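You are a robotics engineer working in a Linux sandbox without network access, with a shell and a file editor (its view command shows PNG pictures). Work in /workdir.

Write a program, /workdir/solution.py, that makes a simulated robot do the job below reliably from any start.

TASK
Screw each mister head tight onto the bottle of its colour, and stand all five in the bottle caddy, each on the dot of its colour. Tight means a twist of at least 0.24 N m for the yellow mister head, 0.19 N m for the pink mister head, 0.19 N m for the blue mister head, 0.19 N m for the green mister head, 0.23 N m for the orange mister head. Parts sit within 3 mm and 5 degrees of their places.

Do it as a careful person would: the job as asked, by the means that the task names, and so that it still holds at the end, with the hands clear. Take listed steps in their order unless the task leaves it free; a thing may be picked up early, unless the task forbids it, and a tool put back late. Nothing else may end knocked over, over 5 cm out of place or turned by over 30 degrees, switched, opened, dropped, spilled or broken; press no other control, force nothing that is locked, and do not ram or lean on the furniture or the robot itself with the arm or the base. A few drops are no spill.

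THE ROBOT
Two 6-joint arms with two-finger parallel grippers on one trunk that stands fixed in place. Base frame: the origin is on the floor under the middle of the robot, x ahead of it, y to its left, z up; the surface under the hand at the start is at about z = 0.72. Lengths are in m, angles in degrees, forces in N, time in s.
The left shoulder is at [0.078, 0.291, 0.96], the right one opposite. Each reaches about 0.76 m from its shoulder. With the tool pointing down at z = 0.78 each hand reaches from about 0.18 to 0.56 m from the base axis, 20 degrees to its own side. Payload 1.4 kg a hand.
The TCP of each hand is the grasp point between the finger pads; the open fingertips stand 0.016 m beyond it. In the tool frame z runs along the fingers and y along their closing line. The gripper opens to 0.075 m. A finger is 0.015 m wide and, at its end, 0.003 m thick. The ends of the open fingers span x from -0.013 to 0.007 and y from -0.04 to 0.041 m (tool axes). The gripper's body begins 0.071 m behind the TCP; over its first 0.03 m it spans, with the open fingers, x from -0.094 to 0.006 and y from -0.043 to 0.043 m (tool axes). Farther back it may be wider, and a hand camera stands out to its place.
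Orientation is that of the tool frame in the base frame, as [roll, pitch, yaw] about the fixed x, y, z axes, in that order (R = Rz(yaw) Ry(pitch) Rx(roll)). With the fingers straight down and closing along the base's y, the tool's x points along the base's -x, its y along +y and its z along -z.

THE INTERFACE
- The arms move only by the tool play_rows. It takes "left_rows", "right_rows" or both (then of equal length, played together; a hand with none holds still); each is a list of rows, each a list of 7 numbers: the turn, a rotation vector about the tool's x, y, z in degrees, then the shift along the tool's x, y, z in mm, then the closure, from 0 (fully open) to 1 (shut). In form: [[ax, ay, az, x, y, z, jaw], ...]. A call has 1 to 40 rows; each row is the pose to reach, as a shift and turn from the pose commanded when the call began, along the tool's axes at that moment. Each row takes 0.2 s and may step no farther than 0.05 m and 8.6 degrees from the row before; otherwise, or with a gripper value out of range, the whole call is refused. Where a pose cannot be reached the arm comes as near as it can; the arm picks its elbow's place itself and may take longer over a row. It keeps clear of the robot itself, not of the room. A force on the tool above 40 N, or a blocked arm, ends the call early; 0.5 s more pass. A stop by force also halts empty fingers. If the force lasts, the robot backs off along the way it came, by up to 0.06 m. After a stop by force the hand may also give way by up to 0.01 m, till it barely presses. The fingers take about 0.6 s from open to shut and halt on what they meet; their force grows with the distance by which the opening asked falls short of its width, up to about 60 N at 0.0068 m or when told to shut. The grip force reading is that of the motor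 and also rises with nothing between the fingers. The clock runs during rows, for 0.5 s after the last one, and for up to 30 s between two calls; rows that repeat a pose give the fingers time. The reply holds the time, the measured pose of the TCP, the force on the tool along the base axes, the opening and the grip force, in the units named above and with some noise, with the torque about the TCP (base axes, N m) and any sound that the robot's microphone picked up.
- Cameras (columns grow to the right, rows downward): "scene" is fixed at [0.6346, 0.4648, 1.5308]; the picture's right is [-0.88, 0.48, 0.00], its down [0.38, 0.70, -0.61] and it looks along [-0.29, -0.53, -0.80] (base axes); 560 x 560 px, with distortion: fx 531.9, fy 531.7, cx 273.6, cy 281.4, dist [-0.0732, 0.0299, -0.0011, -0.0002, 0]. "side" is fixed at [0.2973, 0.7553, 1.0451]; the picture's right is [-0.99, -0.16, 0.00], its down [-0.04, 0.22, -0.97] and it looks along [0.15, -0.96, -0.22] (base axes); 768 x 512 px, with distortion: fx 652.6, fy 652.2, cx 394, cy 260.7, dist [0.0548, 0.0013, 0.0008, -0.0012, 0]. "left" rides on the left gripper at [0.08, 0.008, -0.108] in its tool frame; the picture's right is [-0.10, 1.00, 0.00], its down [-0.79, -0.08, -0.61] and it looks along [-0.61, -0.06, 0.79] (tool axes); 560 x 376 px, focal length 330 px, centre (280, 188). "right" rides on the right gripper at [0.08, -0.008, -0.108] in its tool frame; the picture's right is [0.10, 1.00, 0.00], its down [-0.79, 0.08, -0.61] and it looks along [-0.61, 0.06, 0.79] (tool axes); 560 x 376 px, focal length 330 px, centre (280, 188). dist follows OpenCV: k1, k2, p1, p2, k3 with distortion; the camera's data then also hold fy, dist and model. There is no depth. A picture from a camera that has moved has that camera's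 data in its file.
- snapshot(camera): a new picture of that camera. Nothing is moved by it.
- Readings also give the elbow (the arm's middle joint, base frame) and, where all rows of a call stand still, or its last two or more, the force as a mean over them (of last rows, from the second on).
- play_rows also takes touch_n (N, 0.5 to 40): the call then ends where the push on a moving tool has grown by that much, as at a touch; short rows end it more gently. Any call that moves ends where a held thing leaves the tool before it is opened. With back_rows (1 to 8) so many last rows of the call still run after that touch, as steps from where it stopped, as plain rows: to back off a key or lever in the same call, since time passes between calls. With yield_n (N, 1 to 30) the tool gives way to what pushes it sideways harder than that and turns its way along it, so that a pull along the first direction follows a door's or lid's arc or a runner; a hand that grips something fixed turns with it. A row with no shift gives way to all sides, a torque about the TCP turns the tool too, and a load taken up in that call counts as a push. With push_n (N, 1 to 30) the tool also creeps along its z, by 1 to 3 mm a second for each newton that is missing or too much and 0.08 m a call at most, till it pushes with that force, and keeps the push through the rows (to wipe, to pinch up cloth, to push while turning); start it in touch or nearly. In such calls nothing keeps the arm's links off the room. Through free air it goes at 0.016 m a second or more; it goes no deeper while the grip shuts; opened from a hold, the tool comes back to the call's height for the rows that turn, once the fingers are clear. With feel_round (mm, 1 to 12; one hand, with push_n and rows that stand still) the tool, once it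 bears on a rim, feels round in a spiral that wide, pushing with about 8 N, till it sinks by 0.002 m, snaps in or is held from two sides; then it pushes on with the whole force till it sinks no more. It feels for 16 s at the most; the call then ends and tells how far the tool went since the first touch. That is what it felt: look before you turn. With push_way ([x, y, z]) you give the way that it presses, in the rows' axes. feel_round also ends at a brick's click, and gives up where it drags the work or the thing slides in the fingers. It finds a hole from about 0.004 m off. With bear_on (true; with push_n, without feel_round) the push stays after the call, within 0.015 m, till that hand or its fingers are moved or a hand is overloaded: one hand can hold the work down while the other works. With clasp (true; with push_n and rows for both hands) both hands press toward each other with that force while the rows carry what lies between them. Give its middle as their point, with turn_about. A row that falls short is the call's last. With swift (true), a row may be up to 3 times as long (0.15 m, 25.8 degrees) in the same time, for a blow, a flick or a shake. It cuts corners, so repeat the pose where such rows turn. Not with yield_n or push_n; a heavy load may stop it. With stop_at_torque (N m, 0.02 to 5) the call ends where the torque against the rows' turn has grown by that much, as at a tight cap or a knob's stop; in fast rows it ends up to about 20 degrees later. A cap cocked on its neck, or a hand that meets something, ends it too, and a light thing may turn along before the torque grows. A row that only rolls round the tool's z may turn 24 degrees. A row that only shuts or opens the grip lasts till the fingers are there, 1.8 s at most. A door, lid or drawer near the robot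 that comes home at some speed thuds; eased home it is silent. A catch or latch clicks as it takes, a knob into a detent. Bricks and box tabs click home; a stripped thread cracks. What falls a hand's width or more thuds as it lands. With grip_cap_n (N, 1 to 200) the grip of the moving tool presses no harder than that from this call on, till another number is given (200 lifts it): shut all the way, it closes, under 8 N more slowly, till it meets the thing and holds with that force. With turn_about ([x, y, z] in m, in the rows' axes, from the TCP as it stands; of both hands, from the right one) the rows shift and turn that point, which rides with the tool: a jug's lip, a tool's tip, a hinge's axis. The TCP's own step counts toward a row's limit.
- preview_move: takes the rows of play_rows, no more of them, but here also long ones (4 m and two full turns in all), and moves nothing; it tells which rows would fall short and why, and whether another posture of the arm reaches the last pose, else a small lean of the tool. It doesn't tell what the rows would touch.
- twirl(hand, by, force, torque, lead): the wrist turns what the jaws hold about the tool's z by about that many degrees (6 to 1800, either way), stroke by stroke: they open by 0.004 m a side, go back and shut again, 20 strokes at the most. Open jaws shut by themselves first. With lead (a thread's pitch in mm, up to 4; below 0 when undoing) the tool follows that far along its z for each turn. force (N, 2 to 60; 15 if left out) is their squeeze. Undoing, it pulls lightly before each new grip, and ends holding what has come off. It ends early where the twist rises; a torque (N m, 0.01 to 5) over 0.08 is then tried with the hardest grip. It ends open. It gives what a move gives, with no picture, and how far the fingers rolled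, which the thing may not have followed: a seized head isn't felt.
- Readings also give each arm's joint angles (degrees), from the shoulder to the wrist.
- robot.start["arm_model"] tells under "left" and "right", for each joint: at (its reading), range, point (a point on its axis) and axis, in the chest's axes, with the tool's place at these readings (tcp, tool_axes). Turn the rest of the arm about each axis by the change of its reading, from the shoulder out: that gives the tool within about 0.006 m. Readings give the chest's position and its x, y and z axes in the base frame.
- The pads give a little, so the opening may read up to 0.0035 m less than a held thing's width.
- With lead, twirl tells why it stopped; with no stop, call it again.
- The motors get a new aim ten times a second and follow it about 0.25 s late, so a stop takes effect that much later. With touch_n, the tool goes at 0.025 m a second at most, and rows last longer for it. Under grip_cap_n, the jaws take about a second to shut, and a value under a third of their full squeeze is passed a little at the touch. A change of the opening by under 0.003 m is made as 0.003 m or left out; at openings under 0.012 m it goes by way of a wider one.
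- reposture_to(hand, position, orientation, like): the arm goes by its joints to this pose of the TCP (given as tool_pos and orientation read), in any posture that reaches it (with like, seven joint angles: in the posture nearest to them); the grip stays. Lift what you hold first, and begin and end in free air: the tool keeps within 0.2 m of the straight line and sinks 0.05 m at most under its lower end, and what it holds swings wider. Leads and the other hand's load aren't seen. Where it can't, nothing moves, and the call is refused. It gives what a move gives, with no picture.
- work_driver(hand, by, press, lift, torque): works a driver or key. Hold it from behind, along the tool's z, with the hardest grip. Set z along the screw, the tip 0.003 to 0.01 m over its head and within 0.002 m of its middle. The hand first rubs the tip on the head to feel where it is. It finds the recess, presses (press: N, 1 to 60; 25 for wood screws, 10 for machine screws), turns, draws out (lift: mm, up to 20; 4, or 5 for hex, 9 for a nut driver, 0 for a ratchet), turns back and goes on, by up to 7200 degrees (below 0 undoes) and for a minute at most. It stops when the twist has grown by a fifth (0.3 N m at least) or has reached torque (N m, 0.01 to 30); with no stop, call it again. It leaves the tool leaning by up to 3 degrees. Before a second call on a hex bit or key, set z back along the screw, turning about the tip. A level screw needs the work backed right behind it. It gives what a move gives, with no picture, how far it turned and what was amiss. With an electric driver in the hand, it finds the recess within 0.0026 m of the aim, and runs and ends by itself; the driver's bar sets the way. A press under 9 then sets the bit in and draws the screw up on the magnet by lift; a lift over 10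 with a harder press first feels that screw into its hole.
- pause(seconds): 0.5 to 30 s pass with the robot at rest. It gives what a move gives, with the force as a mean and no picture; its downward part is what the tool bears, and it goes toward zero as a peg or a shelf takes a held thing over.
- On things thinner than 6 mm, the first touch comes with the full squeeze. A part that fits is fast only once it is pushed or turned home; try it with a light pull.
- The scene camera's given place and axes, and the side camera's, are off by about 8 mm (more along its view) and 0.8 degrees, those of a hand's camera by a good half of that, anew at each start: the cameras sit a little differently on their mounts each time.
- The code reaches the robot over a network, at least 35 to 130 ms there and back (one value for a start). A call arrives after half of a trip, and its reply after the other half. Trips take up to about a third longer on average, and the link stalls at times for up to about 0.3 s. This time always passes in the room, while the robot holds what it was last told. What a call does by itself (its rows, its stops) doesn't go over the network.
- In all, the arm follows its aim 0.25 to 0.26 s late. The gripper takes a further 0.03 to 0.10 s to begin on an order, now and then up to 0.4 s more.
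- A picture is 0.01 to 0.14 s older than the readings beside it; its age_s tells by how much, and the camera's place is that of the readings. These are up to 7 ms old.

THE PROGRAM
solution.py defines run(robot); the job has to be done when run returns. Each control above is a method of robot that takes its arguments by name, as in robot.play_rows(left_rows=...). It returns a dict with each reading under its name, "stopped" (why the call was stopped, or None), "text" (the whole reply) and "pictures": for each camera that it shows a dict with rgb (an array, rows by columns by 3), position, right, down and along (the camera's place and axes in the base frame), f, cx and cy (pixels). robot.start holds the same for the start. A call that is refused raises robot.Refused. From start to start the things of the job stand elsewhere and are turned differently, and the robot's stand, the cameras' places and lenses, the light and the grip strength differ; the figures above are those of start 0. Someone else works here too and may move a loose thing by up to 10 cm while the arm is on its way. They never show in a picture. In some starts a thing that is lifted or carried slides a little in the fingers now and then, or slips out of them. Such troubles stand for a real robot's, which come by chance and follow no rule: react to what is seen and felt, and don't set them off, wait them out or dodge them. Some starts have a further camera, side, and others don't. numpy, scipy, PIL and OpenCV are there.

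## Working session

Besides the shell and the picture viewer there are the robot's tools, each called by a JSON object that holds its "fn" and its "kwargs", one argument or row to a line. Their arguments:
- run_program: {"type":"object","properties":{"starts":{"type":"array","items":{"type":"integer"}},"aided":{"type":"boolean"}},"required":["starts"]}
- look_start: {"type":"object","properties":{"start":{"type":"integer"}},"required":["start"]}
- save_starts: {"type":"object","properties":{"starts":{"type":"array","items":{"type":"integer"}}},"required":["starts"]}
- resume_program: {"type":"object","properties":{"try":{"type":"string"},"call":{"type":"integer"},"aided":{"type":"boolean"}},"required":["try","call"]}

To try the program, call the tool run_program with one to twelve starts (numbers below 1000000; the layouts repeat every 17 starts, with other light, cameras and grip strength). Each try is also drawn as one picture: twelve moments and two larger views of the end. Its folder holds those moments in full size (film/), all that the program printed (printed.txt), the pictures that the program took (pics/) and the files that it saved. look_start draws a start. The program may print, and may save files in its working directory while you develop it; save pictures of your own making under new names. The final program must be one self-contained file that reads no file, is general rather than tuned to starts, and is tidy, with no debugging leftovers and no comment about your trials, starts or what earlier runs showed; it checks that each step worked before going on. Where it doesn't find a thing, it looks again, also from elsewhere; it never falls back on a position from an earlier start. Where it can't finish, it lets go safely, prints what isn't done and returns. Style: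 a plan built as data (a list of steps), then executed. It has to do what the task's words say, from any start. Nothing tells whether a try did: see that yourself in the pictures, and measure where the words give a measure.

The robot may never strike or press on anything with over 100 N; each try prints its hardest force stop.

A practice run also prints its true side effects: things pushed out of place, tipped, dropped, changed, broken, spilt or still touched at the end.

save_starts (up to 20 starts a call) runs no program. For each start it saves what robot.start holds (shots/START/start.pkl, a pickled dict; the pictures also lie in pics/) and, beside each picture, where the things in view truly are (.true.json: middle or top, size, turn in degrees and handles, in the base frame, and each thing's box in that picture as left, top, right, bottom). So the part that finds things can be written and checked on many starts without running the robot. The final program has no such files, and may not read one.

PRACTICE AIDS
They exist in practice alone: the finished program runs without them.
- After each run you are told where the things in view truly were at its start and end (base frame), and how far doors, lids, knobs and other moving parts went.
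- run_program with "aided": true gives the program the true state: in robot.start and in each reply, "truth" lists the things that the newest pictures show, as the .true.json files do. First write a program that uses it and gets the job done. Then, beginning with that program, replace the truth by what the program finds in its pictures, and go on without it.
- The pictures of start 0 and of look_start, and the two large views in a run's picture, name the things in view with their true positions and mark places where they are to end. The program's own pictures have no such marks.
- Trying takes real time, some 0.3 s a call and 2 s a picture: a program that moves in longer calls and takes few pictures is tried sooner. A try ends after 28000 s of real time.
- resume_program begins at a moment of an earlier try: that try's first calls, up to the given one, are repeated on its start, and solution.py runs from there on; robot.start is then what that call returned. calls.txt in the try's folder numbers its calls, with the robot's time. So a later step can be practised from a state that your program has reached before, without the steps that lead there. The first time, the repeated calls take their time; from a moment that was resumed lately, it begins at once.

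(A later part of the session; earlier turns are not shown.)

```bash
cd /workdir; cat tools/fake3.py tools/ed.py tools/drops.py tools/rec1.py tools/grips.py tools/sum.py; cat e10.py 2>/dev/null || find . -name e10.py; ls out/pose_* | head -40
```

```text
exec(open('/workdir/tools/dev.py').read())
import builtins,traceback
V='-v' in sys.argv
def print(*a):
    if V: builtins.print(*a)
class Fake:
    class Refused(Exception): pass
    def __init__(s,k):
        s.start=pickle.load(open(f'/workdir/shots/{k}/start.pkl','rb'));s.r=dict(s.start);s.n=0;s.rows=0;s.truth={};s.tw=0
        for f in glob.glob(f'/workdir/shots/{k}/pics/*.true.json'): s.truth.update({t['name']:t for t in json.load(open(f))['things']})
    def play_rows(s,**k):
        s.r=dict(s.r);s.n+=1;s.r['stopped']=None
        for h in('left','right'):
            if h+'_rows' in k:
                rows=np.array(k[h+'_rows'],float);assert len(rows)<=40;s.rows+=len(rows)
                Rs=Rotation.from_rotvec(np.vstack([[0,0,0],rows[:,:3]]),degrees=True);d=(Rs[:-1].inv()*Rs[1:]).as_rotvec(degrees=True)
                assert norm(d,axis=1).max()<8.6,d
                assert norm(np.diff(np.vstack([[0,0,0],rows[:,3:6]]),axis=0),axis=1).max()<50
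                w=rows[-1];R=Rotation.from_euler('xyz',s.r[h+'_orientation'],degrees=True)
                s.r[h+'_tool_pos']=list(np.array(s.r[h+'_tool_pos'])+R.apply(w[3:6])/1000);s.r[h+'_orientation']=list((R*Rotation.from_rotvec(np.radians(w[:3]))).as_euler('xyz',degrees=True))
                s.r[h+'_gripper_width']=.075*(1-w[6])
                if w[6]==1:
                    a=getattr(s.w,h);t=min((t for t in s.w.things.values() if t.kind!='caddy'),key=lambda t:norm((t.pose@shift(z=GRASPS[t.kind].height))[:3,3]-a.pose()[:3,3]))
                    s.r[h+'_gripper_width']=.054 if t.holder is a.other else GRASPS[t.kind].width
        if 'stop_at_torque' in k:
            s.tw+=1
            if s.tw%3==0: s.r['stopped']='torque'
        return s.r
def look(s,*arms,wanted=()): s.robot.pics=getattr(s.robot,'pics',0)+len(arms);return set(s.things.values())
World.look=look
class FV:
    def develop(s): pass
    def open_for(s,*a): pass
Arm.view=lambda s:FV()
match=lambda view,shape,pose,*a:(100*pose[2,3],)
twist_felt=lambda *a:1
def survey_(w):
    w.cells={'green':CELLS[3],'orange':CELLS[5],'yellow':CELLS[0],'pink':CELLS[1],'blue':CELLS[2]}
    for th in [Thing('caddy',None,caddy_shape(w.cells),None)]+[t for c in TIGHT for t in(Thing('bottle',c,bottle_shape(c),None),Thing('head',c,head_shape(c),None,PERCHED))]:
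        xy,yaw=true_xy(w.robot.truth,th);assert np.isfinite(xy).all(),str(th);th.pose=standing(xy,yaw,TABLE+COLLAR_IN_STAND*(th.kind=='head'));w.add(th)
    w.fixed_blocks=TRUNK;w.posts=np.array([t.xy for t in w.things.values() if t.kind=='head']);w.near_edge=min(t.xy[0] for t in w.things.values())-.005
    g=np.random.default_rng(w.robot.k)
    for a in w.arms:
        c=np.zeros(18);c[3:6]=g.uniform(-5,5,3);c[12]=.0039*c[3];a.calibrate(c)
World.survey=survey_
_pu=pick_up
def pick_up(w,th,plan):
    held=th.holder;c=_pu(w,th,plan);T=c.goal@c.grip@DOWN
    LOG.append(f'{th.kind[0]}{c.arm.name[0].upper()}{"*" if held else ""}{tilt_of(T):.0f}/{c.twist}:{c.cost:.1f}');print(th,LOG[-1],c.goal[:2,3],yaw_of(c.goal),yaw_of(T));return c
_fo=Arm.follow
def follow(s,poses,*a,**k):
    q=s.joints(poses);m=s.margin(q).min();c=s.clearance(q).min() if sys._getframe(1).f_code.co_name=='travel' else 1
    if m<1 or c<.001: LOG.append(f'[{sys._getframe(2).f_code.co_name} m{m:.0f} c{c*1000:.0f}]')
    _fo(s,poses,*a,**k)
Arm.follow=follow
for k in [int(a) for a in sys.argv[1:] if a!='-v']:
    f=Fake(k);f.k=k;w=World(f);f.w=w;LOG=[];t0=time.time()
    try:
        for st in PLAN:
            if st.action is bring_bottle: LOG.append('\n    ')
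            st.action(w,st.colour)
    except Exception as e: LOG.append(traceback.format_exc()[-600:])
    builtins.print(k,'calls',f.n,'rows',f.rows,'pics',getattr(f,'pics',0),'cpu',round(time.time()-t0),*LOG)
def sub(f,a,b):
    f=[x for x in __import__('glob').glob('/workdir/src/'+f+'_*.py')][0]
    s=open(f).read();assert s.count(a)==1,(f,a,s.count(a));open(f,'w').write(s.replace(a,b))
exec(open('/workdir/tools/dev.py').read())
def drops(pat='019*'):
    for f in sorted(glob.glob(f'/workdir/runs/{pat}/drop_*.pkl')):
        yield f.split('/')[-2][-3:]+f.split('_')[-1][:2],_U(open(f,'rb')).load()
if __name__=='__main__':
    ims=[]
    for name,(w,views,kind,colour,at,shape,truth,gauge) in drops():
        t=truth[f'{colour} mister '+('head' if kind=='head' else 'bottle')]
        if t['tilt']<6 or not views: continue
        for v in views[:1]+views[-1:]:
            u=v.project(apply(inv(gauge),np.array([t['centre']])))[0]
            im=cv2.resize(cut(bgr(v.rgb),u-100,np.array([200,200])),(150,150));cv2.putText(im,name+kind[0],(2,12),0,.45,(0,255,255),1);ims.append(im)
    grid(ims,8)
exec(open('/workdir/tools/drops.py').read().split("if __name__")[0])
ims=[];sel=sys.argv[1:]
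for name,(w,views,kind,colour,at,shape,truth,gauge) in drops():
    if not views or sel and not any(s in name+kind[0] for s in sel): continue
    t=truth[f'{colour} mister '+('head' if kind=='head' else 'bottle')]
    th=w.things[kind,colour];th.shape=shape;th.pose=at
    others=[o for o in w.things.values() if o is not th]+[Thing('stand',None,stand_shape(w.posts),standing((0,0)))]
    for v in views: v.develop()
    t0=time.time();c=apply(inv(gauge),np.array([t['centre']]))[0]
    spots=colour_spots(views,th,others);t1=time.time()
    if not spots: print(name,kind,'no spots');continue
    k=int(np.argmin([norm(s-c) for s in spots]))
    score,pose=recognise(views,th,spots[k],others);th.pose=pose
    m=apply(pose,np.array([[.012,0,-.0077] if kind=='head' else [0,0,.0458]]))[0]
    print(name,kind,len(views),'spot',k,len(spots),'score %.2f'%score,'err',((m-c)*1000).round(1),'tilt %.0f/%d'%(tilt_of(pose),t['tilt']),'t %.1f %.1f'%(t1-t0,time.time()-t1),flush=True)
    pickle.dump(pose,open(f'/workdir/out/pose_{name}.pkl','wb'))
    for v in views:
        u=v.project(c[None])[0]
        im=cut(overlay(v,[th]),u-100,np.array([200,200]));cv2.putText(im,name+kind[0],(2,12),0,.45,(0,255,255),1);ims.append(im)
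if sel and ims: grid(ims,4)
exec(open('/workdir/tools/dev.py').read())
def finger(w):
    P=[]
    for z in np.arange(16,-71,-3.):
        x0=np.interp(-z,[-16,0,8,26,45,61],[-13,-15,-18,-37,-58,-94]);t=np.interp(-z,[-16,0,26,61],[3,7,14,24])
        for x in np.linspace(x0,7,int((7-x0)/3)+2):
            for y in (0,t/2,t):
                P+=[[x,w*500+y,z],[x,-w*500-y,z]]
    for x in np.linspace(-94,6,20):
        for y in np.linspace(-43,43,12): P.append([x,y,-71])
    return np.array(P)/1000
def sd(shape,P):
    return np.min([(P@p.planes[:,:3].T+p.planes[:,3]).max(1) for p in shape.parts],0).min()
def table(name,shape,height,depth,op,w,heads,pitches):
    print(name,'rows: pitch; cols heading',list(heads),' (closed mm/open mm)')
    for p in pitches:
        o=[]
        for h in heads:
            g=shift(z=height(p))@pointing(h,p)@shift(z=-depth)
            o.append('%3.0f/%-3.0f'%(1000*sd(shape,apply(g,finger(w))),1000*min(sd(shape,apply(g@shift(z=-b),finger(op))) for b in (0,.01,.02,.03))))
        print('%5d'%p,*o)
b,h,m=bottle_shape('blue'),head_shape('blue'),mister_shape('blue',COLLAR_TIGHT)
h.parts.append(Part(lathe([(2,-66),(2,0)],8)))
for hh in (.08,.074,.071):
    print('neck',hh,*['%d:%.0f'%(p,1000*sd(b,apply(shift(z=hh)@pointing(0,p),finger(.031)))) for p in range(-120,121,20)])
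table('collar',h,lambda p:.008,.004,.044,.0306,range(0,181,15),[-120,-105,-90,-75,-60,-45,45,60,75,90,105,120])
table('shroud',h,lambda p:.0405,0,.042,.019,(0,180),[-120,-100,-80,-60,-40,40,60,80,100,120])
table('mister collar',m,lambda p:.086,.002,.044,.0306,range(0,181,30),[-105,-90,-75,-60,-45,45,60,75,90,105])
table('mister body',m,lambda p:.036,0,.075,.058,range(0,181,30),[-75,-60,-50,-40,40,50,60,75])
# sum.py RUN : short summary of each try
import sys,glob,re,collections
import numpy as np
for d in sorted(glob.glob(f'/workdir/runs/{sys.argv[1]}*')):
    L=open(d+'/out.txt').read().split('\n');print('=====',d.split('/')[-1],L[-2])
    step='';n=0;un=collections.Counter()
    for l in L[:-2]:
        o=None
        if '##' in l: step=' '.join(l.split()[2:5]);continue
        if re.match(r'\d+ [a-zA-Z]',l) and 'survey 11' not in l and 'survey err' not in l or 'sound' in l or 'heard' in l or 'Error' in l or ('stopped' in l and 'torque grew' not in l): o=l[:130]
        for s in l.split('|'):
            m=re.search(r'(\S+) UNSEEN',s)
            if m: un[m[1]]+=1
            m=re.search(r'(\S+) d\[([^\]]*)\]',s)
            if m and np.linalg.norm([float(x) for x in re.findall(r'-?\d+\.?\d*',m[2])])>(6 if '*' in m[1] else 11): o=(o or l.split()[0])+' JUMP '+' '.join(s.split())[:130]
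        if o:
            n+=1
            if n<=int(sys.argv[2] if sys.argv[2:] else 6): print(f'[{step}]',o)
    print('  strokes',*[round(float(l.split()[2])) for l in L if ' stroke ' in l],'off',*[round(1000*float(l.split()[3]),1) for l in L if 'off dot' in l],'lift',*['/'.join(f'{float(x):.1f}' for x in l.split()[3:5]) for l in L if 'lift check' in l],dict(un) or '',f'+{n}')

def _exp(robot):
    w=World(robot);w.survey()
    g=np.random.default_rng(int(abs(robot.start['left_tool_pos'][0])*1e6)+int(abs(robot.start['right_tool_pos'][1])*1e5))
    hold=Arm.hold;want=[None]
    def _hold(a,t):
        hold(a,t)
        if t.kind==want[0]: REC.drop=[a,{'bottle':g.uniform(1.2,3.5),'head':g.uniform(1.6,4.5),'mister':g.uniform(1.5,4.5)}[t.kind]];want[0]=None
    Arm.hold=_hold
    kinds=list(g.permutation(['bottle','head','head','mister',g.choice(['bottle','mister'])]))
    for colour,kind in zip(TIGHT,kinds):
        want[0]=kind;REC.drop=None
        try:
            for a in (bring_bottle,seat_head,start_thread,tighten,stand_in_caddy): a(w,colour)
            continue
        except Trouble as t:
            print('trouble',t)
            if 'slipped' not in str(t): break
            kind=str(t).split()[2]
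        try:
            th=w.things[kind,colour];at=th.pose
            get_clear(w);clear_hands(w,None)
            robot.snapshot(camera='scene');ts=[REC.truth[f'{colour} mister {k}'] for k in {'mister':('bottle','head')}.get(kind,(kind,))]
            print('DROP',kind,colour,at[:3,3],[(t['centre'],t['yaw'],t['tilt']) for t in ts])
            c=np.mean([t['centre'] for t in ts],0)
            if c[2]<.7: del w.things[kind,colour];continue
            c=apply(inv(REC.gauge),c[None])[0];shape=th.shape
            th.pose=shift(*c);th.shape=Shape([],np.array([[0,0,0,.06,.06,.04,.06]]),shape.balls)
            views,tried=[],[]
            for a in (w.left,w.right):
                a.other.park();a.open()
                for _ in range(2):
                    with contextlib.suppress(Trouble):
                        tried.append(a.watch(c+g.normal(0,[.02,.02,0]),tried,[th]));views.append(a.view())
            with open(f'drop_{colour}.pkl','wb') as f: _P(f).dump((w,views,kind,colour,at,shape,dict(REC.truth),REC.gauge))
            del w.things[kind,colour];w.fixed_blocks=np.vstack([w.fixed_blocks,[*c,.05,.05,.04,.05]])
        except Trouble as t:
            print('trouble2',t);break
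_run=_exp
out/pose_302bl.pkl
out/pose_302or.pkl
out/pose_302ye.pkl
out/pose_303bl.pkl
out/pose_303gr.pkl
out/pose_303or.pkl
out/pose_303pi.pkl
out/pose_304bl.pkl
out/pose_304gr.pkl
out/pose_304or.pkl
out/pose_304ye.pkl
out/pose_305bl.pkl
out/pose_305pi.pkl
out/pose_305ye.pkl
out/pose_306bl.pkl
out/pose_306gr.pkl
out/pose_306or.pkl
out/pose_307bl.pkl
out/pose_307gr.pkl
out/pose_307or.pkl
out/pose_307pi.pkl
out/pose_307ye.pkl
out/pose_308bl.pkl
out/pose_308pi.pkl
out/pose_309bl.pkl
out/pose_309or.pkl
out/pose_309ye.pkl
out/pose_310gr.pkl
out/pose_310or.pkl
out/pose_310pi.pkl
```

```bash
cd /workdir; cat tools/dev.py; timeout 200 python tools/grips.py 2>&1 | head -32
```

```text
import os,sys,glob,pickle,time,json
os.environ['OMP_NUM_THREADS']=os.environ['OPENBLAS_NUM_THREADS']='1'
for _f in sorted(glob.glob('/workdir/src/[a-z]_*.py')): exec(compile(open(_f).read(),_f,'exec'))
cv2.setNumThreads(1)
np.set_printoptions(precision=4,suppress=True,linewidth=190)
def rundir(r): return glob.glob(f'/workdir/runs/{r}*')[0]
def records(r):
    f=open(rundir(r)+'/rec.pkl','rb');out=[]
    for _ in range(5000):
        try: out.append(pickle.load(f))
        except Exception: break
    return out[0],out[1:]
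class End(BaseException): pass
class Replay:
    class Refused(Exception): pass
    def __init__(s,r,stop=None):
        s.start,s.rec=records(r);s.n=0;s.stop=stop;s.truth={t['name']:t for t in s.start.get('truth') or []}
    def __getattr__(s,name):
        def f(**k):
            if s.n>=len(s.rec) or s.n==s.stop: raise End('end')
            nm,a,r=s.rec[s.n];s.n+=1
            if nm!=name: raise End(f'mismatch at {s.n}: {nm} {name}')
            s.truth.update({t['name']:t for t in r.get('truth') or []})
            return r
        return f
def grid(ims,n,path='/workdir/out/a.png',scale=1):
    ims=list(ims);h=max(i.shape[0] for i in ims);w=max(i.shape[1] for i in ims)
    ims=[cv2.copyMakeBorder(i,0,h-i.shape[0],0,w-i.shape[1],0) for i in ims]
    while len(ims)%n: ims.append(np.zeros_like(ims[0]))
    g=np.vstack([np.hstack(ims[i:i+n]) for i in range(0,len(ims),n)])
    if scale!=1: g=cv2.resize(g,None,fx=scale,fy=scale,interpolation=cv2.INTER_AREA if scale<1 else cv2.INTER_CUBIC)
    cv2.imwrite(path,g)
def bgr(rgb,t=None,gain=1.15):
    im=np.ascontiguousarray(np.clip(rgb[:,:,::-1]*gain,0,255).astype(np.uint8))
    if t is not None: cv2.putText(im,str(t),(5,368),0,.6,(0,255,255),2)
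    return im
def overlay(view,things,t=None,fingers=False):
    im=bgr(view.rgb,t)
    for th in things:
        for p in th.shape.parts:
            if p.colour and view.shows(p,th.pose):
                for u in part_outline(view,p,th.pose)[:,3:5]: cv2.circle(im,tuple((u*16).astype(int)),12,(0,0,255),-1,cv2.LINE_AA,4)
    if fingers:
        m=view.open_to(np.array([0,0,-5.]));im[cv2.Canny((m*255).astype(np.uint8),50,100)>0]=(255,255,0)
    return im
def true_xy(truth,th):
    t=truth.get('bottle caddy' if th.kind=='caddy' else f'{th.colour} mister '+('head' if th.kind=='head' else 'bottle'))
    if t is None: return np.full(2,np.nan),np.nan
    c=np.array(t['centre'][:2]);y=t['yaw']
    if th.kind=='head': c=c+turn(Z,y)[:2,0]*.012;y+=180
    return c,y
class _U(pickle.Unpickler):
    def persistent_load(s,p): return None if p=='REC' else globals()[p]
def state(run,call,off=0):
    """world saved before a step at this call, with a robot that replays the record from there"""
    f=sorted(glob.glob(rundir(run)+f'/state_{call}_*.pkl'))[-1]
    w,gauge,truth=_U(open(f,'rb')).load();w.robot=Replay(run);w.robot.n=call-off;w.robot.truth=truth;w.gauge=gauge
    return w
def advance(w,to,off=0):
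    """feed the recorded readings up to (not including) call `to`"""
    while w.robot.n<to-1-off:
        nm,k,r=w.robot.rec[w.robot.n]
        if nm=='snapshot': w.robot.snapshot(**k)
        else: w.call(nm,**k)
neck 0.08 -120:-12 -100:-5 -80:-1 -60:-1 -40:-4 -20:-2 0:-0 20:-1 40:-1 60:0 80:0 100:0 120:0
neck 0.074 -120:-12 -100:-6 -80:-4 -60:-5 -40:-8 -20:-6 0:-4 20:-5 40:-4 60:-1 80:-1 100:-1 120:-1
neck 0.071 -120:-12 -100:-7 -80:-6 -60:-7 -40:-7 -20:-7 0:-6 20:-7 40:-6 60:-3 80:-1 100:-1 120:-3
collar rows: pitch; cols heading [0, 15, 30, 45, 60, 75, 90, 105, 120, 135, 150, 165, 180]  (closed mm/open mm)
 -120   0/7     0/6    -0/-0   -1/-2   -1/-3    0/-3    0/-3    0/-4    0/-1    0/1     0/6     0/7     0/7  
 -105   0/7     0/6    -3/-0   -3/-3   -3/-3    0/-3    0/-3    0/-3    0/-2    0/3     0/7     0/7     0/7  
  -90   0/7     0/6    -3/-1   -3/-3   -3/-3   -1/-3    0/-3    0/-2    0/-3    0/2     0/7     0/7     0/7  
  -75   0/7     0/6    -3/-0   -3/-3   -4/-3   -2/-3    0/-3    0/-2    0/-2    0/1     0/7     0/7     0/7  
  -60   0/7    -1/4    -3/-1   -3/-3   -3/-4   -3/-4   -1/-3    0/-2    0/-0    0/2     0/7     0/7     0/7  
  -45   0/7    -2/4    -6/-4   -5/-5   -5/-4   -4/-4   -1/-4    0/-2    0/0     0/3     0/4     0/7     0/7  
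   45   0/7     0/7    -2/3    -4/-1   -6/-3   -8/-7   -8/-8   -8/-8   -9/-8   -8/-7   -7/-4   -2/4     0/7  
   60   0/7     0/7    -2/3    -4/-1   -4/-3   -4/-4   -6/-5   -8/-7   -9/-7   -8/-6   -6/-4   -2/4     0/7  
   75   0/7     0/7    -2/4    -1/0    -1/-4   -2/-4   -3/-4   -4/-4   -6/-7   -8/-6   -6/-4   -2/4     0/7  
   90   0/7     0/7     0/6     0/2    -0/-3    0/-4   -1/-4   -3/-4   -4/-4   -4/-5   -4/-3   -2/4     0/7  
  105   0/7     0/7     0/7     0/3     0/-2    0/-4   -0/-4   -2/-4   -4/-4   -4/-3   -3/-1    0/5     0/7  
  120   0/7     0/7     0/7     0/2     0/-1    0/-4    0/-4   -1/-4   -3/-4   -4/-3   -3/-1    0/6     0/7  
shroud rows: pitch; cols heading [0, 180]  (closed mm/open mm)
 -120  -6/6    -6/6  
 -100  -1/8    -1/8  
  -80  -0/10   -0/10 
  -60  -0/9    -0/9  
  -40  -0/8    -0/8  
   40  -0/10   -0/10 
   60   0/11   -0/11 
   80   0/11   -0/11 
  100   0/11   -0/11 
  120  -0/11   -0/11 
mister collar rows: pitch; cols heading [0, 30, 60, 90, 120, 150, 180]  (closed mm/open mm)
 -105  -5/-2   -5/-2   -5/-3   -5/-3   -5/-3   -5/-2   -5/-2 
  -90  -0/5    -3/-1   -3/-3   -0/-4   -0/-4   -0/5    -0/5  
  -75  -0/7    -3/-0   -3/-4   -0/-4   -0/-3   -0/6    -0/7  
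  -60  -0/6    -3/-2   -4/-4   -1/-3   -0/-1   -0/6    -0/6  
```

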